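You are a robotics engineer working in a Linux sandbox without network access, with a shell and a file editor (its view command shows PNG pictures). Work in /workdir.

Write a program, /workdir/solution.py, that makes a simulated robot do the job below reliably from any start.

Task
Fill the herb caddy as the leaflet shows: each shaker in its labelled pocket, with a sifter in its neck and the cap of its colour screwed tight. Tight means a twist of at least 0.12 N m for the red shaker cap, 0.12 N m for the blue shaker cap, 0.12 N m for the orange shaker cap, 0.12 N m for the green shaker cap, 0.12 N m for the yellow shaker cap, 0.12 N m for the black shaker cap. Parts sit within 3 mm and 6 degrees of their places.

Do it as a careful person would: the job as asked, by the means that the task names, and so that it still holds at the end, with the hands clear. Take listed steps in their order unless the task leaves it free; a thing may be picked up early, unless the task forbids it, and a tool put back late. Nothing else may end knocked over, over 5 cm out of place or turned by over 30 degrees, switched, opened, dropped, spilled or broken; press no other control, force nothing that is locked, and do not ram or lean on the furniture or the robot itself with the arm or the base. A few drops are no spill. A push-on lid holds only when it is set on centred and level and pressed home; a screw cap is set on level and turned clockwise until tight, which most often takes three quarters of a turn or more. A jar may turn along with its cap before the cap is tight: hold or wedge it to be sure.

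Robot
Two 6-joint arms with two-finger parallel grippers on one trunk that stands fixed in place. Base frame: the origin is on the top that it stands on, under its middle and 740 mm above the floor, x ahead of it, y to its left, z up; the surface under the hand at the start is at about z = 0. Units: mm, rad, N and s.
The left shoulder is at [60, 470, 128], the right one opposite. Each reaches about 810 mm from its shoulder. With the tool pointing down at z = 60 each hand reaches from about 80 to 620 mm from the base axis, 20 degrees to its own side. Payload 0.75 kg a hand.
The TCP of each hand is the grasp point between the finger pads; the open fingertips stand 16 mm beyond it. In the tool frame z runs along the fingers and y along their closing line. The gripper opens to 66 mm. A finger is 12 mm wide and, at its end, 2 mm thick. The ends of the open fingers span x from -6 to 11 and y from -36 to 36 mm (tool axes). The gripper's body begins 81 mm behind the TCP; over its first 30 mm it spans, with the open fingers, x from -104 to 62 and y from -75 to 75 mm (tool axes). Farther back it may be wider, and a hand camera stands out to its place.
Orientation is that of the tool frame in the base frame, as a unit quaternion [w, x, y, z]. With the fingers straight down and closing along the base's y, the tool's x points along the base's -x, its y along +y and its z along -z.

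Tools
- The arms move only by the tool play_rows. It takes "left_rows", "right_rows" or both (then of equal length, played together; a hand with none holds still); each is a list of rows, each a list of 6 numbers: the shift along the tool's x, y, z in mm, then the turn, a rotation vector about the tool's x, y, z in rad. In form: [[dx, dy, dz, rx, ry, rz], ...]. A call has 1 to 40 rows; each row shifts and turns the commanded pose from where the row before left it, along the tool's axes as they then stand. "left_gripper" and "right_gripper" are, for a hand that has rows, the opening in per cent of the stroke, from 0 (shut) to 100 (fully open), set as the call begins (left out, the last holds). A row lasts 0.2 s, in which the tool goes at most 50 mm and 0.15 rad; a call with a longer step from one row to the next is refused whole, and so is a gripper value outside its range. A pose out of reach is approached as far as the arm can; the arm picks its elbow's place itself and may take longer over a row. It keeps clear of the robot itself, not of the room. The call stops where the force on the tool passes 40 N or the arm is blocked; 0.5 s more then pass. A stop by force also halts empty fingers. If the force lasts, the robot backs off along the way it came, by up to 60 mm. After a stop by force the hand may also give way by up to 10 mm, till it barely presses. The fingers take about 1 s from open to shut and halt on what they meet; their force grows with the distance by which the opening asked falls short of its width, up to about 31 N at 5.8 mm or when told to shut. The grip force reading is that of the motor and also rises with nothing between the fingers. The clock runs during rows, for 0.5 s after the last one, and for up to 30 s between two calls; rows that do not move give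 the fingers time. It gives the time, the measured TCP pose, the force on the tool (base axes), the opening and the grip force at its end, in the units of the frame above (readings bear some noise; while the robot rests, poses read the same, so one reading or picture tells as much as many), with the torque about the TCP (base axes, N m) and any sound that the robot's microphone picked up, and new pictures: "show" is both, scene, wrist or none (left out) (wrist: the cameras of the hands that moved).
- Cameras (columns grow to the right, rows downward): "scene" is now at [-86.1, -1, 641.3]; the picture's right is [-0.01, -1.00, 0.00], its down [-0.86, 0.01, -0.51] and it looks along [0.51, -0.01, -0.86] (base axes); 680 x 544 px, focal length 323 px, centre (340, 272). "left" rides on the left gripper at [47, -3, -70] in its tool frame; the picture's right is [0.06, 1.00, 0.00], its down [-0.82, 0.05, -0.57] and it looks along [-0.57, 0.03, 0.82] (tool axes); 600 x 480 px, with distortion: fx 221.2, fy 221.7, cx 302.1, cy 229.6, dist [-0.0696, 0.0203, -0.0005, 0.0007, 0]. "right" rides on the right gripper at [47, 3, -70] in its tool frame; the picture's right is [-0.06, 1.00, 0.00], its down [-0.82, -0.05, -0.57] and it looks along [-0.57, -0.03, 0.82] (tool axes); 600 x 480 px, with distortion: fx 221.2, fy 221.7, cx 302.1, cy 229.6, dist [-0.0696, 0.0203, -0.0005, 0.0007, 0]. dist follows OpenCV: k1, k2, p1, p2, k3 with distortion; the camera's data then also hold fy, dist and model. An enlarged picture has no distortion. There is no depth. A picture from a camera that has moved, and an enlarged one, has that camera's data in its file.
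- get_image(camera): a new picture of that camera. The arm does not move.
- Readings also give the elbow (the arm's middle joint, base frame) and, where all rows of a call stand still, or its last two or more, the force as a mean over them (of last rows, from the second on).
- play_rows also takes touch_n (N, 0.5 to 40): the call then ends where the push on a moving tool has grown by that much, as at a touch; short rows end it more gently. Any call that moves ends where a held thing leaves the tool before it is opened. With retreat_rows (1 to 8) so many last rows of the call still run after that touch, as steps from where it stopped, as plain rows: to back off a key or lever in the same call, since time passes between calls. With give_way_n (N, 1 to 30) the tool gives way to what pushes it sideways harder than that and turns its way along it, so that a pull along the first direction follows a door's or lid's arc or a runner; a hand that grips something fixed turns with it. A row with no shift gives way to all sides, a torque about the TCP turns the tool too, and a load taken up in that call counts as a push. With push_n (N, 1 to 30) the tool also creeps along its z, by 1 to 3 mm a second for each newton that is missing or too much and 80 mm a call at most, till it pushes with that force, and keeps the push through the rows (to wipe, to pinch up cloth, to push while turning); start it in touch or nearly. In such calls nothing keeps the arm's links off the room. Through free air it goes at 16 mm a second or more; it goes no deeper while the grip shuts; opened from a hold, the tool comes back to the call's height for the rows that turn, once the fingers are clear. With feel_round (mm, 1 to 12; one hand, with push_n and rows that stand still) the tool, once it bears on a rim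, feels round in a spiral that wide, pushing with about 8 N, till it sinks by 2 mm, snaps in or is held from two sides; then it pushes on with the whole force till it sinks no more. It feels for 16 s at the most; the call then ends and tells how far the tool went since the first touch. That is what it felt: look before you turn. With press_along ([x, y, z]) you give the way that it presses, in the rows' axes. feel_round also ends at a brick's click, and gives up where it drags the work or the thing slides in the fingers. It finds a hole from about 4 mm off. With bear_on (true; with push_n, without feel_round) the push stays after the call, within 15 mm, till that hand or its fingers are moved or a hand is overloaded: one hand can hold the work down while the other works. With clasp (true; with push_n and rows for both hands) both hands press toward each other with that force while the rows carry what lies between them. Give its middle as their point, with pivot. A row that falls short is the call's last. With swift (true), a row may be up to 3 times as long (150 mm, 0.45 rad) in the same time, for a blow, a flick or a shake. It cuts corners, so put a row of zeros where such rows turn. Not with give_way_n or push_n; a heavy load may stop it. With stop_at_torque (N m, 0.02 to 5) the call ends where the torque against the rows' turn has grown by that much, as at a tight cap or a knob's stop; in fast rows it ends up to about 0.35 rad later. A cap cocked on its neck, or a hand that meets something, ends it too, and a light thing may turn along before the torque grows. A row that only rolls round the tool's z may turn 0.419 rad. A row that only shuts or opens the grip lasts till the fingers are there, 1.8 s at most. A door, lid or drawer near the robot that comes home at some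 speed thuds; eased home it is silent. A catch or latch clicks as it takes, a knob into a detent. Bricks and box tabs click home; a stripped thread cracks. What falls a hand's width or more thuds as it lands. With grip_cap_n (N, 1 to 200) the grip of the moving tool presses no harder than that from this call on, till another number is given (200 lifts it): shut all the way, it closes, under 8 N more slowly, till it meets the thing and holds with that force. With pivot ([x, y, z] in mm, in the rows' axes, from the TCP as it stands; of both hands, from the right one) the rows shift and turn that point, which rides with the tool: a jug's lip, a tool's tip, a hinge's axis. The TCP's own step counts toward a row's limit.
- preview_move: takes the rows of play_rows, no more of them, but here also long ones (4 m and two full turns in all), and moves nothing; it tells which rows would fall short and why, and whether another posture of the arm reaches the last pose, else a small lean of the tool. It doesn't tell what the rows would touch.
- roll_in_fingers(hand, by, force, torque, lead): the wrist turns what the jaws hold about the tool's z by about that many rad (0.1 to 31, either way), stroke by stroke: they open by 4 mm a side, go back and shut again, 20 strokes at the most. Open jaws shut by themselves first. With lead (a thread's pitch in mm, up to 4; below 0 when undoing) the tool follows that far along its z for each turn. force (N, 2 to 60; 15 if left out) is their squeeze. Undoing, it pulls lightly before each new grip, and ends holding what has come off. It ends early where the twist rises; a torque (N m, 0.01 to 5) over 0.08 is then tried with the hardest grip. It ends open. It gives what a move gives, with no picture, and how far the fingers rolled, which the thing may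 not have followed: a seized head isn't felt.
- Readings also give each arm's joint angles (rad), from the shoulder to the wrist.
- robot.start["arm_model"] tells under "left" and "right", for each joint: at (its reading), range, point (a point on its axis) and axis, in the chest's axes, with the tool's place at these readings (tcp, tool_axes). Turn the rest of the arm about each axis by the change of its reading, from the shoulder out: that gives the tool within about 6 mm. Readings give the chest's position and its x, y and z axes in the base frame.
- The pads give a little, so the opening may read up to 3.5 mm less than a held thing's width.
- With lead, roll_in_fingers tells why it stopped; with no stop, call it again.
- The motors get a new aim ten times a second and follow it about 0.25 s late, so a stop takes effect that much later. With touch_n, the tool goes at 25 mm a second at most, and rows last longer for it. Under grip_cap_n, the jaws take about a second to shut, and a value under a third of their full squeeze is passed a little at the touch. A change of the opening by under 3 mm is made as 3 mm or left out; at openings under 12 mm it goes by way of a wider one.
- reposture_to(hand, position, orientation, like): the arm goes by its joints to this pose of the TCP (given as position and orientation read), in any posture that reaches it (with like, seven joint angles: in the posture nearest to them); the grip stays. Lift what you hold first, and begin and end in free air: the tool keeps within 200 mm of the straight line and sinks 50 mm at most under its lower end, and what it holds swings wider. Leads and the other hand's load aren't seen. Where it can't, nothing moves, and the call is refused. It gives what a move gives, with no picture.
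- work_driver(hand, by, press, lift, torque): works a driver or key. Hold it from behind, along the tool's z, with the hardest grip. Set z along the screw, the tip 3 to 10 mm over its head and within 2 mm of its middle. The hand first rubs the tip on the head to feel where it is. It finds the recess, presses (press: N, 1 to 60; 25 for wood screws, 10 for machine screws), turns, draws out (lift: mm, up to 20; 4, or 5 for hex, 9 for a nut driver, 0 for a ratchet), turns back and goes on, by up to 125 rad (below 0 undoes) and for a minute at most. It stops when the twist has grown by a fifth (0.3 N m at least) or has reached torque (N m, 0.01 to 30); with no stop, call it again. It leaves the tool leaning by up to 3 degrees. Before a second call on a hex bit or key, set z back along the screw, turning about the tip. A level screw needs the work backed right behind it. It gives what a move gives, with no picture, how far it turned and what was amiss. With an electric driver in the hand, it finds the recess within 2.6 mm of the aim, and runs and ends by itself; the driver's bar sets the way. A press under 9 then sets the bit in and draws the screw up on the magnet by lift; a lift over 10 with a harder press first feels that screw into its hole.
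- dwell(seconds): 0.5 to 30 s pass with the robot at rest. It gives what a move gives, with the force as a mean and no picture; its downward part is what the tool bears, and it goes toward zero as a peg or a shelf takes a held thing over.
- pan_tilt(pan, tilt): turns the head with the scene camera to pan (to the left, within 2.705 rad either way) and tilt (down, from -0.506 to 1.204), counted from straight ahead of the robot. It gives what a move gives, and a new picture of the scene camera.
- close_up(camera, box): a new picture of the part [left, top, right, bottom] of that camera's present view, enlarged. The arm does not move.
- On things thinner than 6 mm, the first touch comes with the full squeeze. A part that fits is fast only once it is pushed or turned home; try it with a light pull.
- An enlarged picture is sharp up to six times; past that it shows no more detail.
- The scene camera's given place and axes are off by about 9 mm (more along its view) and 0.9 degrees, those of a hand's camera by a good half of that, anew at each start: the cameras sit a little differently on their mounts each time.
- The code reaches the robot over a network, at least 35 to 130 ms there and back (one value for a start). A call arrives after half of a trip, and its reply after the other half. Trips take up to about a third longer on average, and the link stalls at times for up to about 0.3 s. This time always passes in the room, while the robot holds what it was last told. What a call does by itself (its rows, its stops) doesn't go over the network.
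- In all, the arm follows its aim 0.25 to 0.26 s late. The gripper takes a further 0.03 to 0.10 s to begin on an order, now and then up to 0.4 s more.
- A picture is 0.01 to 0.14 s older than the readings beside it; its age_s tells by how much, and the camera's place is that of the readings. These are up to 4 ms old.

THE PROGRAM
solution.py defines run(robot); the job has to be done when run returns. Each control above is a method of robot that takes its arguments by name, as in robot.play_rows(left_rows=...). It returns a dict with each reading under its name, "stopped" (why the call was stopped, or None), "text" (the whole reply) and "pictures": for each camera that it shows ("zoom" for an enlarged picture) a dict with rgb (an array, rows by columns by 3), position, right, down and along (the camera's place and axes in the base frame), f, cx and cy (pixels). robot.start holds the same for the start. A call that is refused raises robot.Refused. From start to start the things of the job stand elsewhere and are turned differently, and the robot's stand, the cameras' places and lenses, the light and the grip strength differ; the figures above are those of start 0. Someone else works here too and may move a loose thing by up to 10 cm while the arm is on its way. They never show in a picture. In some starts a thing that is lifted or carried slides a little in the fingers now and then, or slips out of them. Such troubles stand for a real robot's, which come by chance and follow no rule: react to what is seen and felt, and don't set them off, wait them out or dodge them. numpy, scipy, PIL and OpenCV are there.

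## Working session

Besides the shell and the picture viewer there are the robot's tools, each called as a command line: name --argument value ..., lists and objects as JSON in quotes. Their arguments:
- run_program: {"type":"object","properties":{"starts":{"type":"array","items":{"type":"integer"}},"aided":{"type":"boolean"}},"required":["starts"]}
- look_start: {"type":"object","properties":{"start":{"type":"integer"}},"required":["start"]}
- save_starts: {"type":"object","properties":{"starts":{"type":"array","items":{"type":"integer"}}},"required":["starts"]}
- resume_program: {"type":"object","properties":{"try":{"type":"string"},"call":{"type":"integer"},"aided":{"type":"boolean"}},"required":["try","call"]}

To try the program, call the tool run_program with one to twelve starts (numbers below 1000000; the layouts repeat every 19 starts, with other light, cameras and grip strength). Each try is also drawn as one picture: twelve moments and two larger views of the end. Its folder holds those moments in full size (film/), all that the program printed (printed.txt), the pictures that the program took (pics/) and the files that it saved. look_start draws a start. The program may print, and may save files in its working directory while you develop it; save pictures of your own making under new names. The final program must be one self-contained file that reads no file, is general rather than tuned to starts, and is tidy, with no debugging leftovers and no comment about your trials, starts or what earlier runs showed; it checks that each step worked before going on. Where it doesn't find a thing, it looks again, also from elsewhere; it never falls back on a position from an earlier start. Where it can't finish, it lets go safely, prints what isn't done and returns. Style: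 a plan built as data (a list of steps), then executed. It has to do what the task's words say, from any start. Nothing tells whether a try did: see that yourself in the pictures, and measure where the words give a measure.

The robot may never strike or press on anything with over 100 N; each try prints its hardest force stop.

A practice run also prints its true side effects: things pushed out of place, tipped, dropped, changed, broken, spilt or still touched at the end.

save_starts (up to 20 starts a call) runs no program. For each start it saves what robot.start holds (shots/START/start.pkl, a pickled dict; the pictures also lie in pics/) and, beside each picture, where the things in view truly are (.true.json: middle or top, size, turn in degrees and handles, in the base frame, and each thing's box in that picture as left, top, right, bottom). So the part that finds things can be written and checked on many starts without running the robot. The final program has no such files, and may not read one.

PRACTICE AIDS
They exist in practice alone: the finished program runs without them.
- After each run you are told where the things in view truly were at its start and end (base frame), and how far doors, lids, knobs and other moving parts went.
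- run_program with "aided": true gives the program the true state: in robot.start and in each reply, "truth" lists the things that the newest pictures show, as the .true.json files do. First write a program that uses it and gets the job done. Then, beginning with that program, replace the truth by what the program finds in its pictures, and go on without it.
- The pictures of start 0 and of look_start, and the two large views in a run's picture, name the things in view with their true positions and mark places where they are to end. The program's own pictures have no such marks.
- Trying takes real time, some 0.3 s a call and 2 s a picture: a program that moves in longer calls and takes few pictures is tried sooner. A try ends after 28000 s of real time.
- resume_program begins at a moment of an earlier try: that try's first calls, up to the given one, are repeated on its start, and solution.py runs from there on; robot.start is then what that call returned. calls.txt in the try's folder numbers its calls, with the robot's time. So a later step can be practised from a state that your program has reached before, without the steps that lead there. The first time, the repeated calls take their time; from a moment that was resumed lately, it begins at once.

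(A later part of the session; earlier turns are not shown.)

```bash
cd /workdir && cat src/p3_arm.py
```

```text
# ------------------------------------------------------------------ the arms

JOINTS = [0, 1, 3, 4, 5, 6]
DEAD_BAND = np.array([2.5, 12.5, 6.0, 3.0, 3.0, 2.5]) / 1000
USUAL_LAG = np.array([0.0, 2.0, -7.0, 0.0, 0.0, 0.0]) / 1000
LAG_PER_MM = np.array([0.0, -0.046, 0.0, 0.0, 0.0, 0.0]) / 1000
SCATTER = np.array([1.5, 3.0, 4.0, 2.0, 3.0, 2.5]) / 1000
STRAIGHT_ELBOW, WRIST_TO_TCP, FULL_REACH, FULL_ROLL = 0.3, 200.0, 590.0, 2.8
STROKE, TIP = 66.0, 16.0
STILL = [0.0] * 6
SIGHT = np.array([-0.25, 0.0, 0.97])
# What an arm's readings may be off by: joint offsets, sag of shoulder and elbow with reach,
# a shift of the arm's foot, and a nudge of the camera on its mount.
ERROR_SIZES = np.array([0.03] * 6 + [0.015] * 2 + [12, 12, 6] + [4] * 3 + [0.008] * 3)


def fingers(opening):
    """Convex pieces that cover both fingers as the hand's camera sees them, in the tool's frame."""
    pieces = ([(8.5, 0, 16), (8.5, 2.5, 16), (-2, 0, 16), (9, 23, -18), (-42, 14, -52)],
              [(9, 23, -18), (9, 110, -22), (-42, 14, -52), (-29, 13, -67), (9, 110, -67)])
    return [(np.array(piece) + [0, opening / 2, 0]) * [1, side, 1] for piece in pieces for side in (-1, 1)]


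def hand(opening):
    """Points on the outside of the fingers and of the gripper's body, in the tool's frame."""
    profile = ((-3, 9, 2.5, 16), (-7, 9, 7, 8), (-12, 9, 12, 0), (-25, 9, 23, -18), (-30, 9, 45, -24))
    half = [(x, opening / 2 + y, z) for back, front, y, z in profile for x in (back, front)]
    half += [(62, 15, -60), (25, 75, -81), (-25, 75, -81), (-70, 30, -81), (-104, 25, -81), (-104, 0, -81)]
    half += [(x, 25, z) for x in (-60, 60) for z in (-125, -170)]
    return np.vstack([np.array(half) * [1, side, 1] for side in (-1, 1)])


def read_pose(reply, side):
    w, x, y, z = reply[side + "_orientation"]
    return pose(Rotation.from_quat([x, y, z, w]).as_matrix(), reply[side + "_position"])


class Chain:
    """An arm's kinematics, both as the motors read them and as they truly are."""

    def __init__(self, start, side):
        model = {key: np.array(value) for key, value in start["arm_model"][side].items()}
        chest = pose(np.array(start["chest axes"], float).T, start["chest position"])
        self.zero, self.limits = model["at"][JOINTS], model["range"][JOINTS]
        self.limits[2, 0] = STRAIGHT_ELBOW
        self.points = carried(chest, model["point"][JOINTS])
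        self.axes = model["axis"][JOINTS] @ chest[:3, :3].T
        self.axes /= np.linalg.norm(self.axes, axis=1, keepdims=True)
        self.home = chest @ pose(turn(turn_of(model["tool_axes"].T)), model["tcp"])
        self.shoulder = self.points[1]
        self.clockwise = np.sign(self.axes[5] @ self.home[:3, 2])
        self.mount = inverse(read_pose(start, side)) @ camera_pose(start["pictures"][side])
        self.errors = np.zeros(len(ERROR_SIZES))

    def forward(self, joints):
        """The tool's pose as it would be read, and its Jacobian."""
        T, points, axes = np.eye(4), [], []
        for rotation, point, axis in zip(turn(self.axes * (joints - self.zero)[:, None]), self.points, self.axes):
            points.append(carried(T, point))
            axes.append(T[:3, :3] @ axis)
            T = T @ pose(rotation, point - rotation @ point)
        T = T @ self.home
        return T, np.hstack([np.cross(axes, T[:3, 3] - points), axes]).T

    def backward(self, target, joints):
        """The joints, nearest to the given ones, at which this pose would be read."""
        for _ in range(40):
            T, jacobian = self.forward(joints)
            step = np.linalg.lstsq(jacobian, way_between(T, target), rcond=None)[0]
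            joints = np.clip(joints + step * min(1, 0.3 / (np.abs(step).max() + 1e-12)), *self.limits.T)
            if np.abs(step).max() < 1e-5:
                break
        return joints

    def offsets(self, place):
        reach = apart(place, self.shoulder) / 450 - 1
        return self.errors[:6] + reach * np.r_[0, self.errors[6:8], 0, 0, 0]

    def true_pose(self, joints):
        place = self.forward(joints + self.errors[:6])[0][:3, 3] + self.errors[8:11]
        return shifted(self.forward(joints + self.offsets(place))[0], self.errors[8:11])

    def joints_for(self, target, near):
        offsets = self.offsets(target[:3, 3])
        return self.backward(shifted(target, -self.errors[8:11]), near + offsets) - offsets

    def camera(self):
        """The hand camera's pose in the tool's frame."""
        return self.mount @ nudge(self.errors[11:])

    def fit_errors(self, sightings, caddy):
        """Fits the errors to sightings of the caddy: (joints, its pose for the camera, firmness).

        Returns the worst miss that is left, in standard deviations.
        """
        slack = np.diag([0.25] * 3 + [0.0012] * 3) ** 2
        weights = [np.linalg.cholesky(np.linalg.inv(np.linalg.inv(firmness) + slack)).T for *_, firmness in sightings]

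        def misses(scaled):
            self.errors = scaled * ERROR_SIZES
            view = self.camera()
            return np.concatenate([scaled] + [weight @ nudge_of(inverse(caddy) @ self.true_pose(joints) @ view @ seen)
                                              for weight, (joints, seen, _) in zip(weights, sightings)])

        best = least_squares(misses, self.errors / ERROR_SIZES, ftol=1e-4)
        return float(np.abs(misses(best.x)).max())

    def looking_at(self, point, distance, roll, lean=(0, 0)):
        """A tool pose within reach from which the camera sees this point clear of the fingers."""
        azimuth = bearing(np.asarray(point) - self.shoulder)
        for outward in np.arange(lean[0], 0.9, 0.01):
            rotation = turn(azimuth * UP) @ turn([lean[1], -outward, 0]) @ turn(roll * UP) @ DOWN
            target = pose(rotation, point - rotation @ (self.mount[:3, 3] + distance * SIGHT))
            if self.stretch(target) <= FULL_REACH - 15:
                return target
        raise Trouble("that place cannot be looked at")

    def radius(self, places):
        return apart(places, self.shoulder + self.errors[8:11])

    def stretch(self, target):
        """How far the wrist is from the shoulder when the tool has this pose."""
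        wrist = target[:3, 3] - WRIST_TO_TCP * target[:3, 2]
        return float(np.linalg.norm(wrist - self.shoulder - self.errors[8:11]))

    def within_reach(self, target, point=(0, 0, 0)):
        """The pose itself, or leant outward about a point of the tool as little as it takes to reach it."""
        axis = np.cross(heading(bearing(target[:3, 3] - self.shoulder)), UP)
        for lean in np.arange(0, 0.7, 0.005):
            leant = about(carried(target, point), turn(lean * axis)) @ target
            if self.stretch(leant) <= FULL_REACH:
                return leant
        raise Trouble("that place is out of reach")

    def polar(self, T):
        """A pose as azimuth, radius, height, two tilts and roll: good numbers to interpolate."""
        azimuth = bearing(T[:3, 3] - self.shoulder)
        local = turn(-azimuth * UP) @ T[:3, :3]
        axis = np.cross(-UP, local[:, 2])
        tilt = axis * tilt_of(T) / max(np.linalg.norm(axis), 1e-9)
        return np.array([azimuth, apart(T[:3, 3], self.shoulder), T[2, 3], *tilt[:2], yaw_of(turn(-tilt) @ local)])

    def from_polar(self, numbers):
        azimuth, radius, z, *tilt, roll = numbers
        return pose(turn(azimuth * UP) @ turn([*tilt, 0]) @ turn(roll * UP) @ DOWN,
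                    at_height(self.shoulder + radius * heading(azimuth), z))

    def roll_for(self, place, yaw):
        return wrapped(yaw - bearing(np.asarray(place) - self.shoulder))


class Arm:
    """Moves one hand to true poses, making up for the dead band of each joint."""

    def __init__(self, robot, side):
        self.robot, self.side = robot, side
        self.mirror = np.array([1, 1 if side == "left" else -1, 1])
        self.chain = Chain(robot.start, side)
        self.take(robot.start)
        self.aim = self.joints.copy()
        self.lag = USUAL_LAG.copy()
        self.lost = True
        self.held = None
        self.gains = np.ones(3)
        self.lens = View(robot.start["pictures"][side], np.eye(4), self.gains)

    def take(self, reply):
        """Keeps a reply's readings."""
        self.joints = np.array(reply[self.side + "_joint angles"])[JOINTS]
        self.opening = reply[self.side + "_opening"]
        self.twist = -float(self.tool[:3, 2] @ reply[self.side + "_moment"])
        self.reply = reply
        return reply

    @property
    def tool(self):
        return self.chain.true_pose(self.joints)

    @property
    def wrist(self):
        """How far the wrist is rolled clockwise."""
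        return self.chain.clockwise * self.joints[5]

    @property
    def load(self):
        """Points that span the held thing, in the tool's frame."""
        return carried(self.held.pose, body_of(self.held.kind))

    def look(self, points=None):
        """A picture of the hand's camera with the fingers masked; given points, a close-up of them."""
        if points is None:
            picture = self.robot.get_image(camera=self.side)["pictures"][self.side]
            gains = balance_of(picture["rgb"])
            self.gains = self.gains if gains is None else gains
        else:
            self.lens.camera = self.tool @ self.chain.camera()
            picture = self.robot.close_up(camera=self.side, box=self.lens.box_round(points))["pictures"]["zoom"]
        self.joints = self.chain.backward(camera_pose(picture) @ inverse(self.chain.mount), self.joints)
        view = View(picture, self.tool @ self.chain.camera(), self.gains)
        return view.without(carried(self.tool, piece) for piece in fingers(self.opening))

    def rows(self, rows, opening=None, **options):
        options[self.side + "_rows"] = [[float(value) for value in row] for row in rows]
        if opening is not None:
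            options[self.side + "_gripper"] = float(np.clip(100 * opening / STROKE, 0, 100))
        return self.take(self.robot.play_rows(**options))

    def grip(self, opening):
        self.rows([STILL], opening)

    def relax(self):
        """Stops pressing on whatever the tool touches."""
        if self.lost:
            self.regain_aim()
        else:
            self.command([self.aim_for(self.joints)])

    def aim_for(self, joints):
        """The commanded joints under which the arm rests at these."""
        return joints + self.lag + LAG_PER_MM * self.chain.radius(self.chain.forward(joints)[0][:3, 3])

    def roll(self, angle, step, pitch=0.0, **options):
        """Rolls the tool clockwise, by at most `step` a row, following a thread of this pitch."""
        count, ahead = max(int(np.ceil(abs(angle) / step)), 1), pitch * angle / (2 * np.pi)
        aim = self.aim + np.r_[np.zeros(5), self.chain.clockwise * angle]
        self.aim = self.chain.backward(self.chain.forward(aim)[0] @ pose(None, ahead * UP), aim)
        if self.rows([[0, 0, ahead / count, 0, 0, angle / count]] * count + [STILL], **options)["stopped"]:
            self.let_feel(self.reply)

    def let_feel(self, reply):
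        """Takes the reply of a call in which the robot chose its own aim."""
        self.take(reply)
        self.aim, self.lost = self.aim_for(self.joints), True
        return reply

    def regain_aim(self):
        """Sets the commanded pose anew, after it has been changed by the robot."""
        aim = self.aim_for(self.joints)
        T = self.chain.forward(aim)[0]
        x, y, z, w = Rotation.from_matrix(T[:3, :3]).as_quat()
        self.take(self.robot.reposture_to(hand=self.side, position=T[:3, 3].tolist(), orientation=[w, x, y, z],
                                          like=np.insert(aim, 2, 0).tolist()))
        self.aim, self.lost = aim, False

    def command(self, aims, opening=None):
        """Leads the commanded joints through these aims; False if the robot stopped on the way."""
        rows = []
        for aim in aims:
            count = 1
            while True:
                poses = [self.chain.forward(joints)[0] for joints in np.linspace(self.aim, aim, count + 1)]
                steps = np.array([nudge_of(inverse(a) @ b) for a, b in zip(poses, poses[1:])])
                if (np.linalg.norm(steps.reshape(-1, 2, 3), axis=2) < [49, 0.148]).all():
                    break
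                count += 1
            rows.extend(steps)
            self.aim = aim
        rows.append(STILL)
        for first in range(0, len(rows), 40):
            if self.rows(rows[first:first + 40], opening)["stopped"]:
                break
        if self.reply["stopped"] or np.abs(self.aim - self.joints).max() > 0.25:
            self.let_feel(self.reply)
            return False
        return True

    def follow(self, path, opening=None, free=True):
        """Goes through joint values, each joint led by its lag and, while it moves, by its dead band."""
        if self.lost:
            self.regain_aim()
        aims, last, way = [], self.joints, np.zeros(6)
        for joints in path:
            moves = np.abs(joints - last) > 0.0008
            way = np.where(moves, np.sign(joints - last), way)
            last = np.where(moves, joints, last)
            aims.append(self.aim_for(last) + way * DEAD_BAND)
        done = self.command(aims, opening)
        if done and free:
            self.lag += np.clip(0.25 * (last - self.joints), -0.005, 0.005)
        return done

    def path_through(self, targets, speed):
        """Joint values, one a row, for an eased move round the shoulder through these poses."""
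        chain = self.chain
        keys = np.array([chain.polar(T) for T in [self.tool, *targets]])
        change = np.abs(np.diff(keys, axis=0))
        length = np.maximum(np.linalg.norm(change[:, :3] * [keys[:, 1].max(), 1, 1], axis=1) / speed,
                            (change[:, 0] + np.linalg.norm(change[:, 3:], axis=1)) / 0.14)
        path, joints = [], self.joints
        for first, last, rows in zip(keys, keys[1:], length):
            count = int(np.ceil(1.3 * rows + 1e-6))
            shares = np.arange(1, count + 1) / count
            for share in shares - 0.045 * np.sin(2 * np.pi * shares):
                joints = chain.joints_for(chain.within_reach(chain.from_polar(first + share * (last - first))), joints)
                path.append(joints)
        return path

    def move(self, *targets, speed=45.0, opening=None, free=True):
        """Goes through these poses, at `speed` mm a row at most."""
        if not self.follow(self.path_through(targets, speed), opening, free) and free:
            raise Trouble(f"the {self.side} arm was stopped: {self.reply['stopped']}")

    def travel(self, target, height, opening=None):
        """Goes to a pose by way of a safe height."""
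        here = self.tool
        over = [raised(T, height) for T in (here, target) if T[2, 3] < height - 3]
        near = apart(here[:3, 3], target[:3, 3]) < 12 and abs(wrapped(yaw_of(here) - yaw_of(target))) < 0.3
        self.move(*([] if near else over), target, opening=opening)

    def settle(self, target, point=(0, 0, 0), level=0.8, upright=1.5, tries=8, free=True):
        """Small moves of few joints, till a point of the tool is at its place in the target pose."""
        weights = 1 / np.array([level, level, upright, 0.02, 0.02, 0.025])
        target = self.chain.within_reach(target, point)
        for left in range(tries, -1, -1):
            tool = self.tool
            miss = weights * way_between(tool @ pose(None, point), target @ pose(None, point))
            if max(np.hypot(*miss[:2]), np.hypot(*miss[3:5]), *np.abs(miss[[2, 5]])) < 1 + 0.1 * (tries - left):
                return True
            if left:
                jacobian = self.chain.forward(self.joints)[1]
                jacobian[:3] += np.cross(jacobian[3:].T, tool[:3, :3] @ np.asarray(point, float)).T
                self.follow([self.joints + surest_step(jacobian * weights[:, None], miss)], free=free)
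        return False


def surest_step(jacobian, miss):
    """The joint step that mends a miss best, given that each joint that moves stops a little off."""
    best, least = None, np.inf
    for count in range(1, 64):
        used = np.array([count >> i & 1 for i in range(6)], bool)
        step = np.zeros(6)
        step[used] = np.linalg.lstsq(jacobian[:, used], miss, rcond=None)[0]
        cost = np.sum((jacobian @ step - miss) ** 2) + np.sum((jacobian * used * SCATTER) ** 2)
        if cost < least:
            best, least = step, cost
    return best
```

```bash
cd /workdir && cat src/p4_bench.py
```

```text
# ------------------------------------------------------------------ what stands where

Thing = namedtuple("Thing", "kind colour pose")
Post = namedtuple("Post", "place radius top")

ZONES = [((60, -250), (560, 250)), ((60, 90), (560, 530)), ((60, -530), (560, -90))]
PARKING, SAFE_HEIGHT, MARGIN, TRAY_RIM = np.array([300.0, 400.0, 220.0]), 132.0, 12.0, 16.0
# The views that calibrate an arm: distance, roll, lean outward and sideways.
CALIBRATION_VIEWS = [(190, 0, (0, 0)), (230, -0.9, (0, 0.25)), (200, -1.8, (0, 0)), (240, -2.6, (0.2, -0.2)),
                     (180, -0.3, (-0.2, -0.25)), (240, 0.8, (0.35, 0)), (190, 1.6, (0, 0.15)), (230, 2.6, (0, 0))]
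# Where the left hand looks for what the head does not find; the right one does so on its own side.
LOOKOUTS = [(200, 90), (400, 90), (450, 280), (250, 280), (400, 460)]
# How far a pose may be from what is expected: a shift and a turn.
UNCALIBRATED = (30, 30, 15, 0.1, 0.1, 0.2)
FROM_AFAR = (8, 8, 2.5, 0.006, 0.006, 0.2)
STANDING = (8, 8, 2.5, 0.004, 0.004, 0.2)
LYING = (8, 8, 3.0, 0.05, 0.05, 0.2)
NEAR_BY = (3, 3, 0.7, 0.002, 0.002, 0.02)
IN_POCKET = (0.8, 0.8, 0.4, 0.004, 0.004, 0.04)
IN_HAND = (3, 3, 3, 0.02, 0.02, 0.1)
FALLEN = (8, 8, 8, 0.25, 0.25, 0.25)
FALLEN_AFAR = (4, 4, 4, 0.1, 0.1, 0.1)


def bodies_of(things):
    return [carried(thing.pose, body_of(thing.kind)) for thing in things]


def place_of(thing):
    return middle_of(thing.kind, thing.pose)


def doubt_of(thing):
    """How far a loose thing may be from where it was last seen."""
    if slant_of(thing.pose) > LEANING:
        return FALLEN
    return STANDING if thing.kind == "shaker" and slant_of(thing.pose) < 0.04 else LYING


def pitch_of(seat):
    """How far a held thing's top is turned from the wrist towards the hand's camera."""
    return float(np.arctan2(seat[0, 2], -seat[2, 2]))


def askew(held):
    return abs(pitch_of(held.pose)) > 0.15


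def on_table(T):
    return standing(at_height(T[:3, 3], 0), yaw_of(T))


class Bench:
    """The arms, and what is known of the things on the table."""

    def __init__(self, robot):
        self.robot = robot
        self.arms = [Arm(robot, side) for side in ("right", "left")]
        self.levelling = None
        self.overview = None
        self.caddy = None
        self.loose = []
        self.seated = {}
        self.mistaken = []

    def nearer_arm(self, place):
        return min(self.arms, key=lambda arm: arm.chain.radius(place))

    # -- looking from the head

    def park(self, arm):
        place = PARKING * arm.mirror
        if np.linalg.norm(arm.tool[:3, 3] - place) > 25:
            arm.travel(pointing_down(place, bearing(place - arm.chain.shoulder)), 180)

    def use(self, arm):
        """Gets the other arm out of this one's way."""
        for other in self.arms:
            if other is not arm:
                self.park(other)
        return arm

    def scene(self, zone=None):
        """A picture of the scene camera, or a close-up of a zone of the table."""
        if zone is None:
            picture = self.robot.get_image(camera="scene")["pictures"]["scene"]
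        else:
            box = self.overview.box_round(at_height(grid(*zip(*zone)), 20))
            picture = self.robot.close_up(camera="scene", box=box)["pictures"]["zoom"]
        gains = balance_of(picture["rgb"])
        levelling = np.eye(4) if self.levelling is None else self.levelling
        return View(picture, levelling @ camera_pose(picture), np.ones(3) if gains is None else gains)

    def survey(self):
        """Finds the caddy and all loose things anew, with both arms out of the way."""
        for arm in sorted(self.arms, key=lambda arm: abs(arm.tool[1, 3])):
            self.park(arm)
        self.overview = self.scene()
        views = [self.scene(ZONES[0])]
        if not self.seated:
            self.sight_caddy(views[0])
        views += [self.scene(zone) for zone in ZONES[1:]]
        self.loose = []
        self.gather([(view, *zone, 2.0) for view, zone in zip(views, ZONES)], FROM_AFAR, FALLEN_AFAR, self.mistaken)

    def missing(self):
        """The parts that are neither known on the table, nor in a hand, nor in their places."""
        known = [thing[:2] for thing in self.loose + self.things_in_caddy() + [arm.held for arm in self.arms if arm.held]]
        parts = [(kind, colour) for kind in ("shaker", "cap") for colour in POCKETS if (kind, colour) not in known]
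        return parts + [("sifter", None)] * (sum(kind == "sifter" for kind, _ in known) < len(POCKETS))

    def gather(self, sights, upright, fallen, mistaken=()):
        """Notes the missing parts that some views show, each given with two corners and a floor.

        The plainly upright ones come first; any others are then sought in what is left of the views.
        """
        def fits(finder, part, doubt, hidden):
            return [fit for view, low, high, floor in sights
                    for fit in finder(view.without(body for body in bodies_of(hidden) if floor < 50 or body[:, 2].max() > floor + 15),
                                      *part, low, high, doubt, floor)]

        def note(part, fits):
            for fit in sorted(fits, key=backing, reverse=True):
                thing = Thing(*part, fit.pose)
                taken = self.loose + [other for other in self.things_in_caddy() if other.kind == thing.kind]
                taken += [other for other in mistaken if other[:2] == part]
                if part in self.missing() and all(np.linalg.norm(place_of(thing) - place_of(other)) > 22 for other in taken):
                    self.loose.append(thing)

        standing_fits = {part: fits(find, part, upright, self.things_in_caddy()) for part in self.missing()}
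        for part, found in standing_fits.items():
            note(part, [fit for fit in found if fit.seen > 0.7])
        for part in self.missing():
            note(part, standing_fits[part] + fits(find_fallen, part, fallen, self.things_in_caddy() + self.loose))

    def forget(self, thing):
        self.loose = [other for other in self.loose if other is not thing]

    def sight_caddy(self, view):
        """Finds the empty caddy; the first time, its level top sets the scene camera straight."""
        first = self.levelling is None
        fits = find(view, "caddy", None, *ZONES[0], (30, 30, 12, 0.02, 0.02, 0.2) if first else STANDING, 0.0)
        if not fits:
            raise Trouble("the caddy is not to be seen")
        seen = fits[0].pose
        if first:
            eye = view.camera[:3, 3]
            rotation = turn(yaw_of(seen) * UP) @ seen[:3, :3].T
            levelling = pose(rotation, eye - rotation @ eye)
            self.levelling = shifted(levelling, -(levelling @ seen)[2, 3] * UP)
            seen = self.levelling @ seen
            for each in (view, self.overview):
                each.camera = self.levelling @ each.camera
        self.caddy = on_table(seen)

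    # -- looking from the hand

    def calibrate(self, side):
        """Learns the errors of an arm's readings from the caddy's labels, seen from several sides."""
        arm = self.use(next(arm for arm in self.arms if arm.side == side))
        sightings, chain = [], arm.chain
        for view in CALIBRATION_VIEWS:
            arm.travel(chain.looking_at(self.caddy[:3, 3] + CADDY_TOP * UP, *view), SAFE_HEIGHT)
            view = arm.look()
            fit = find_near(view, "caddy", None, self.caddy, 50, UNCALIBRATED)
            if fit is not None:
                sightings.append((arm.joints, inverse(view.camera) @ fit.pose, fit.firmness))
            if fit is None or chain.fit_errors(sightings, self.caddy) > 6:
                chain.errors = np.zeros_like(chain.errors)
                raise Trouble(f"the {arm.side} hand does not see the caddy where it was")

    def search(self):
        """Looks into the caddy and over the table with the hands' cameras for what the head does not find."""
        lookouts = [(self.nearer_arm(self.caddy[:3, 3]), self.caddy[:3, 3], (POCKET_FLOOR, CADDY_TOP, POCKET_FLOOR + NECK))]
        lookouts += [(arm, at_height(place, 0) * arm.mirror, (2.0,)) for arm in self.arms for place in LOOKOUTS]
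        for roll in (0, 2):
            for arm, place, floors in lookouts:
                if self.missing():
                    self.use(arm).travel(arm.chain.looking_at(place, 300, roll), 180)
                    view = self.towards(arm, arm.look(place + 140 * heading(np.arange(8) * np.pi / 4)), place, [])
                    self.gather([(view, place[:2] - 130, place[:2] + 130, floor) for floor in floors], LYING, FALLEN)

    def towards(self, arm, view, place, things=None):
        """The view, masked where a held thing, or a thing nearer than this place, is in the way."""
        eye = view.camera[:3, 3]
        if things is None:
            things = [thing for thing in self.loose + self.things_in_caddy()
                      if 25 < apart(place_of(thing), place) and apart(place_of(thing), eye) < apart(place, eye)]
        held = [arm.held._replace(pose=arm.tool @ arm.held.pose)] if arm.held else []
        return view.without(bodies_of(things + held))

    def examine(self, arm, thing):
        """A thing as the hand's camera finds it near its known place, however it lies, and the view of it."""
        kind, colour, T = thing
        place = place_of(thing)
        view = self.towards(arm, arm.look(place + 55 * heading(np.arange(8) * np.pi / 4)), place)
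        fit = find_near(view, kind, colour, T, 20, doubt_of(thing))
        if fit is None or kind == "cap" or slant_of(T) > LEANING:
            others = find_fallen(view, kind, colour, place[:2] - 30, place[:2] + 30, FALLEN, bottom_of(kind, T))
            if others and (fit is None or backing(others[0]) > 1.15 * backing(fit)):
                fit = others[0]
        if fit is None:
            self.mistaken.append(thing)
            raise Trouble(f"the {kind} is not where it was")
        return thing._replace(pose=fit.pose), view

    def sight(self, arm, thing, within, doubt):
        """A thing as a close-up of the hand's camera shows it within some mm of its known pose."""
        view = arm.look(carried(thing.pose, (1 + within / 20) * body_of(thing.kind) * [1, 1, 0.8]))
        fit = find_near(self.towards(arm, view, place_of(thing)), *thing, within, doubt)
        if fit is None:
            raise Trouble(f"the {thing.kind} is not where it was")
        return thing._replace(pose=fit.pose)

    def fit_caddy(self, arm, view, guess, doubt):
        """The caddy's pose as the hand sees it between the things in it, or None."""
        view = self.towards(arm, view, guess[:3, 3], self.loose + self.things_in_caddy(guess))
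        fit = fit_outline(view, "caddy", None, guess, doubt, (6, 4, 3, 2, 1.2, 0.8))
        return fit.pose if fit.seen >= LEAST_SEEN["caddy"] and fit.count >= 30 else None

    def check_caddy(self, arm):
        """Corrects the caddy's pose to what this hand sees; if it has gone, seeks it from higher up."""
        seen = self.fit_caddy(arm, arm.look(), on_table(self.caddy), NEAR_BY)
        if seen is None:
            self.seek_caddy(arm)
            raise Trouble("the caddy was not where it had been")
        self.caddy = seen

    def seek_caddy(self, arm):
        place = self.caddy[:3, 3]
        for roll in (0, 1.5, -1.5):
            arm.travel(arm.chain.looking_at(place, 310, roll), 180)
            view = arm.look()
            for rough in spot_caddy(view, None, place[:2] - 120, place[:2] + 120, 0.0):
                seen = self.fit_caddy(arm, view, rough, STANDING)
                if seen is not None:
                    self.caddy = seen
                    return

    def check_held(self, arm):
        """Measures how the held thing sits in the fingers."""
        kind, colour, seat = arm.held
        view = arm.look(carried(arm.tool @ seat, 1.25 * body_of(kind)))
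        fit = find_near(view, kind, colour, arm.tool @ seat, 8, FALLEN if askew(arm.held) else IN_HAND)
        if fit is None:
            raise Trouble(f"the {kind} is not seen in the fingers")
        arm.held = Thing(kind, colour, inverse(arm.tool) @ fit.pose)

    # -- room

    def things_in_caddy(self, caddy=None):
        caddy = self.caddy if caddy is None else caddy
        return [Thing(kind, colour, caddy @ seat) for (kind, colour), seat in self.seated.items()]

    def pocket(self, colour):
        return self.caddy @ standing((*POCKETS[colour], POCKET_FLOOR))

    def caddy_gap(self, points):
        """How far points are from the caddy, seen from above; below zero within it."""
        beyond = np.abs(carried(inverse(self.caddy), points)[..., :2]) - CADDY_HALF
        return np.linalg.norm(np.maximum(beyond, 0), axis=-1) + np.minimum(beyond.max(-1), 0)

    def posts(self):
        """Upright cylinders round all that stands on the table, the robot's mast and feet included."""
        posts = [Post((0, 0), 35, 700), Post((0, 0), 62, 20)]
        for arm in self.arms:
            posts += [Post(arm.chain.shoulder, 80, 180), Post(arm.chain.shoulder, 112, 22)]
        things = self.loose + self.things_in_caddy()
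        for thing, body in zip(things, bodies_of(things)):
            posts.append(Post(place_of(thing), apart(body, place_of(thing)).max(), body[:, 2].max()))
        return posts

    def clearance(self, points, but):
        """The least gap between these points and all things except the ones at one place."""
        gaps = [np.maximum(self.caddy_gap(points), points[:, 2] - CADDY_TOP)]
        gaps += [np.maximum(apart(points, post.place) - post.radius, points[:, 2] - post.top)
                 for post in self.posts() if but is None or apart(post.place, but) > 15]
        return float(np.min(gaps))

    def headroom(self, arm, places):
        """How high the TCP has to be at each place for the hand and its load to pass over all there."""
        rings = [(np.hypot(*arm.load[:, :2].T).max(), arm.load[:, 2].max())]
        rings += [(np.hypot(x, y), z) for x, y, z in hand(arm.opening) if y >= 0]
        anywhere = max([TRAY_RIM] + [KINDS[kind].top + 4 for kind, _ in self.missing()])
        tops = [(self.caddy_gap(places), CADDY_TOP), (np.zeros(len(places)), anywhere)]
        tops += [(apart(places, post.place) - post.radius, post.top) for post in self.posts()]
        return MARGIN + np.max([np.where(gap < radius + MARGIN, top + depth, 0)
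                                for gap, top in tops for radius, depth in rings], 0)

    def bare(self, points):
        """Whether the last survey showed bare table at each of these points."""
        return self.overview.share("wood", at_height(points, 0)) > 0.4
```

```bash
cd /workdir && cat src/p5_work.py
```

```text
# ------------------------------------------------------------------ handling

# How an upright thing is taken: the TCP's height over its foot, its axis along the tool's x, and the
# open gap.  A fallen one is pinched at the height of its waist, which then lies this deep in the tool.
Grasp = namedtuple("Grasp", "height ahead opening waist depth")
GRASPS = {"shaker": Grasp(58.0, 3.0, 60.0, 48.0, 6.0), "sifter": Grasp(23.5, 3.0, 47.0, 10.0, 12.0),
          "cap": Grasp(21.0, 0.0, 56.0, 12.0, 8.0)}
PICKING_REACH = 566.0
# How far the tool leans about its closing line to turn a thing: camera down, and camera up.
SWING = (-0.87, 0.70)


def leaning(yaw, lean):
    """The axes of a tool whose wrist is leant from the vertical towards its heading."""
    return turn(yaw * UP) @ turn([0, lean, 0]) @ DOWN


def pinch_of(thing, yaw, lean=0.0):
    """The tool pose that takes a fallen thing, with the fingertips just clear of what it lies on."""
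    grasp, axes = GRASPS[thing.kind], leaning(yaw, lean)
    tool = pose(axes, carried(thing.pose, grasp.waist * UP) - axes @ [3, 0, grasp.depth])
    tips = carried(tool, [(x, 0, TIP) for x in (-4, 10)])
    return shifted(tool, max(bottom_of(thing.kind, thing.pose) + 1.5 - tips[:, 2].min(), 0) * UP)


def grasp_of(thing, yaw):
    """The tool pose, of this heading, that takes a thing."""
    if slant_of(thing.pose) > LEANING:
        return pinch_of(thing, yaw)
    grasp, own = GRASPS[thing.kind], yaw - yaw_of(thing.pose)
    return thing.pose @ pointing_down(grasp.ahead * heading(own) + grasp.height * UP, own)


def yaws_for(kind, T):
    """The headings from which a thing of this kind and pose can be held."""
    if slant_of(T) > LEANING and tilt_of(T) > 0.2:
        return bearing(T[:3, 2]) + np.array([0, np.pi])
    return yaw_of(T) + np.arange(0, 2 * np.pi - 0.01, np.pi / 2 if kind == "shaker" else np.pi / 12)


def squared(kind, seat):
    """How a thing sits in the tool once the pads have centred it and turned it to lie flat between them."""
    axes = turn([0, -pitch_of(seat), 0]) @ DOWN
    twist = yaw_of(pose(axes.T) @ seat)
    twist -= wrapped(twist, np.pi / 2) if kind == "shaker" else 0
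    waist = GRASPS[kind].waist * UP
    return pose(axes @ turn(twist * UP), carried(seat, waist) * [1, 0, 1] - axes @ waist)


def fingers_on(arm, kind):
    """Whether the shut fingers stand as far apart as such a thing is wide."""
    return abs(arm.opening + 1.5 - KINDS[kind].width) < 4


def unevenness(view, thing, yaw):
    """How strong the edges are where the fingertips would come down: a tray's rim shows so."""
    across, along = heading(yaw + np.pi / 2), heading(yaw)
    spots = grid([*range(-32, -21, 2), *range(22, 33, 2)], range(-12, 9, 2))
    points = at_height(place_of(thing), bottom_of(thing.kind, thing.pose) + 9) + spots[..., :1] * across + spots[..., 1:] * along
    grey = np.log(view.sample(view.pixels(points)).mean(-1) + 10)
    change = [np.abs(np.diff(part, axis=axis))[np.delete(seen, 0, axis) & np.delete(seen, -1, axis)]
              for part, seen in zip(np.split(grey, 2), np.split(view.shows(points), 2)) for axis in (0, 1)]
    return float(np.mean(np.append(ramp(np.concatenate(change), 0.06, 0.2), 0.1)))


class Hands(Bench):
    """Takes things up and puts them down."""

    def merit(self, arm, tool, opening, place):
        """How good a tool pose is to work in: clear of things and of the arm's own foot, and easy on the wrist."""
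        roll = abs(arm.chain.roll_for(place, yaw_of(tool)))
        points = carried(tool, hand(opening))
        ahead = max(points[:, 0].max() - 500, 0)
        cramped = arm.chain.radius(carried(tool, grid((-25, 25), (-75, 75)) @ np.eye(2, 3))).min() < 108
        return min(self.clearance(points, place), 12) - roll - 100 * (roll > FULL_ROLL or cramped) - 0.1 * ahead

    def best_yaw(self, arm, thing, view=None):
        def merit(yaw):
            rough = unevenness(view, thing, yaw) if view and thing.kind != "shaker" else 0
            return self.merit(arm, grasp_of(thing, yaw), GRASPS[thing.kind].opening, place_of(thing)) - 60 * rough

        return max(yaws_for(thing.kind, thing.pose), key=merit)

    def shut_on(self, arm, thing, tool):
        """Shuts the fingers on a thing at this tool pose; gives the thing as it then sits in the tool."""
        arm.move(tool, speed=12)
        if arm.tool[2, 3] > tool[2, 3] + 7:
            raise Trouble(f"something is in the way to the {thing.kind}")
        arm.settle(tool, level=1.5, upright=0.8 if thing.kind == "sifter" else 1.5)
        seat = squared(thing.kind, inverse(arm.tool) @ thing.pose)
        arm.grip(0)
        if not fingers_on(arm, thing.kind):
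            raise Trouble(f"the fingers did not close on the {thing.kind}")
        return thing._replace(pose=seat)

    def close_on(self, arm, thing, yaw):
        """Takes a last close look at a thing from just above it, goes down and shuts the fingers."""
        tool = grasp_of(thing, yaw)
        top = carried(inverse(tool) @ thing.pose, body_of(thing.kind))[:, 2].min()
        arm.travel(tool @ pose(None, (top - TIP - 8) * UP), SAFE_HEIGHT, GRASPS[thing.kind].opening)
        thing = self.sight(arm, thing, 8, doubt_of(thing))
        if thing.kind == "shaker" or slant_of(thing.pose) > LEANING:
            yaw = min(yaws_for(thing.kind, thing.pose), key=lambda other: abs(wrapped(other - yaw)))
        return self.shut_on(arm, thing, grasp_of(thing, yaw))

    def pick(self, arm, thing):
        tool = grasp_of(thing, self.best_yaw(self.use(arm), thing))
        back = max(SAFE_HEIGHT - tool[2, 3], 60) / -tool[2, 2]
        arm.travel(tool @ pose(None, -back * UP), SAFE_HEIGHT, GRASPS[thing.kind].opening)
        self.forget(thing)
        thing, view = self.examine(arm, thing)
        arm.held = self.close_on(arm, thing, self.best_yaw(arm, thing, view))
        arm.move(arm.tool @ pose(None, -15 * UP), speed=12)

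    def holding(self, arm, place, yaw, above=0.0):
        """The tool pose, of about this heading, in which the held thing stands at a pose or above it."""
        twist = yaw - yaw_of(place @ inverse(arm.held.pose))
        if arm.held.kind == "shaker":
            twist -= wrapped(twist, np.pi / 2)
        tool = place @ standing(above * UP, twist) @ inverse(arm.held.pose)
        return arm.chain.within_reach(tool, arm.held.pose[:3, 3])

    def bring(self, arm, target):
        """Takes the lowest way to a tool pose: whatever slips from the fingers should not fall far."""
        chain, ends, depth = arm.chain, np.array([arm.tool[:3, 3], target[:3, 3]]), arm.load[:, 2].max()
        detours = np.vstack([np.zeros(3), 75 * heading(np.arange(12) * np.pi / 6)])
        routes = []
        for first in ends[0] + detours:
            for last in ends[1] + detours:
                corners = np.array([ends[0], first, last, ends[1]])
                along = np.r_[0, np.cumsum(apart(corners[1:], corners[:-1]))]
                marks = np.linspace(0, along[-1], int(along[-1] / 12) + 2)
                places = np.stack([np.interp(marks, along, part) for part in corners.T], 1)
                radii = chain.radius(places)
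                if (places[:, 0].max() < ends[:, 0].max() + 10 and radii.max() < max(PICKING_REACH, *radii[[0, -1]]) + 1
                        and radii.min() > min(200, *radii[[0, -1]]) - 1):
                    routes.append(places)
        heights = np.split(self.headroom(arm, np.vstack(routes)), np.cumsum([len(places) for places in routes])[:-1])
        places, heights = min(zip(routes, heights), key=lambda pair: np.sum((pair[1] - depth + 20) ** 2))
        heights = np.minimum(heights, SAFE_HEIGHT - TIP + depth)
        heights[-1] = max(heights[-1], target[2, 3])
        steps = np.abs(np.arange(len(places)) - np.arange(len(places))[:, None])
        places[:, 2] = np.max(heights - 14 * np.maximum(steps - 1, 0), 1)
        attitudes = np.linspace(chain.polar(arm.tool)[3:], chain.polar(target)[3:], len(places))
        route = [chain.from_polar(np.r_[chain.polar(pose(DOWN, place))[:3], attitude])
                 for place, attitude in zip(places, attitudes)]
        arm.move(route[0], *route[1:-1:2], route[-1], target, speed=35)

    def carry(self, arm, place, above, outward=None):
        """Brings the held thing over a pose, its camera looking `outward` if it can; gives the heading."""
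        def merit(yaw):
            facing_out = 0 if outward is None else 3 * np.cos(yaw - bearing(outward))
            return self.merit(arm, self.holding(arm, place, yaw), arm.opening + 10, place[:3, 3]) + facing_out

        yaw = max(yaws_for(arm.held.kind, place), key=merit)
        self.bring(arm, self.holding(arm, place, yaw, above))
        return yaw

    def let_go(self, arm):
        """Opens the fingers and draws them straight up."""
        arm.held = None
        if not arm.lost:
            arm.relax()
        arm.grip(min(arm.opening + 13, STROKE))
        arm.move(raised(arm.tool, SAFE_HEIGHT), speed=25, free=False)

    def free_places(self, arms):
        """Places on the bare table that these arms reach, and how much room there is round each."""
        places = at_height(grid(np.arange(60, 420, 5), np.arange(-400, 401, 5)).reshape(-1, 2), 0)
        reach = np.array([arm.chain.radius(places) for arm in arms])
        room = [self.caddy_gap(places) - 55, np.full(len(places), 20)]
        room += [apart(places, post.place) - post.radius - (115 if post.top > 120 else 55) for post in self.posts()]
        room = np.min(room, 0) - 0.05 * np.abs(reach.max(0) - 400)
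        fit = self.bare(places[:, None] + circle(32, 0, 8)[0]).all(1) & (reach.max(0) < PICKING_REACH) & (room > -45)
        if not fit.any():
            raise Trouble("there is no free place on the table")
        return places[fit], room[fit]

    def touch_down(self, arm, tool):
        """Lowers the held thing from above a tool pose in which it rests on the table; gives it as it lies."""
        arm.move(shifted(tool, 4 * UP), speed=8)
        arm.move(shifted(tool, -3 * UP), speed=3, free=False)
        thing = arm.held._replace(pose=arm.tool @ arm.held.pose)
        return thing._replace(pose=shifted(thing.pose, -bottom_of(thing.kind, thing.pose) * UP))

    def set_down(self, arm, arms):
        """Stands the held thing on the table, if it can where all these arms reach it."""
        if askew(self.use(arm).held):
            thing = self.stand_up(arm)
        else:
            places, room = self.free_places(arms)
            place = standing(places[room.argmax()])
            yaw = self.carry(arm, place, 22)
            self.check_held(arm)
            thing = self.touch_down(arm, self.holding(arm, place, yaw))
        self.loose.append(thing._replace(pose=on_table(thing.pose)))
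        self.let_go(arm)
        return self.loose[-1]

    def turning_place(self, arm):
        """A free place, and a heading square to the arm, at which the hand has room to lean both ways."""
        swung = np.vstack([carried(pose(leaning(0, lean), 22 * UP), hand(STROKE)) for lean in (*SWING, 0)])
        ground = at_height(grid(np.arange(-130, 131, 13), (-20, 20)).reshape(-1, 2), 0)

        def merit(choice):
            T = standing(*choice)
            rough = np.mean(~self.bare(carried(T, ground)) / (1 + (ground[:, 0] / 45) ** 4))
            return min(self.clearance(carried(T, swung), None), 30) - 200 * rough - 0.02 * apart(T[:3, 3], arm.tool[:3, 3])

        places = self.free_places([arm])[0]
        places = places[(places[:, :2] % 15 == 0).all(1) & (np.abs(arm.chain.radius(places) - 370) < 140)]
        choices = [(place, bearing(place - arm.chain.shoulder) + side * np.pi / 2) for place in places for side in (-1, 1)]
        if not choices:
            raise Trouble("there is no room to turn a thing over")
        return max(choices, key=merit)

    def stand_up(self, arm):
        """Turns a thing that is held askew upright: lays it down, leans the hand and grips it anew, as often as need be."""
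        place, yaw = self.turning_place(arm)
        kind = arm.held.kind

        def resting_tool(lean, above=0.0):
            return resting(kind, leaning(yaw, lean) @ arm.held.pose[:3, :3], place, above) @ inverse(arm.held.pose)

        self.bring(arm, resting_tool(0, 20))
        gripped = 0.0
        for _ in range(4):
            self.check_held(arm)
            pitch = wrapped(pitch_of(arm.held.pose) - 0.3) + 0.3
            quarters = min(range(-2, 3), key=lambda count: (max(abs(pitch - count * np.pi / 2 - np.mean(SWING)), 1.0), abs(count)))
            lean = pitch - quarters * np.pi / 2
            arm.move(*[resting_tool(step, 14) for step in np.linspace(gripped, lean, 5)], speed=15)
            thing = self.touch_down(arm, resting_tool(lean))
            if quarters == 0:
                return thing
            arm.held, gripped = None, SWING[quarters < 0]
            arm.relax()
            arm.grip(arm.opening + 7)
            swing = [pinch_of(thing, yaw, step) for step in np.linspace(lean, gripped, 5)]
            arm.move(*[shifted(tool, 3 * UP) for tool in swing], speed=15, free=False)
            arm.held = self.shut_on(arm, thing, swing[-1])
            arm.move(shifted(arm.tool, 14 * UP), speed=10)
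        raise Trouble(f"the {kind} cannot be stood up")
```

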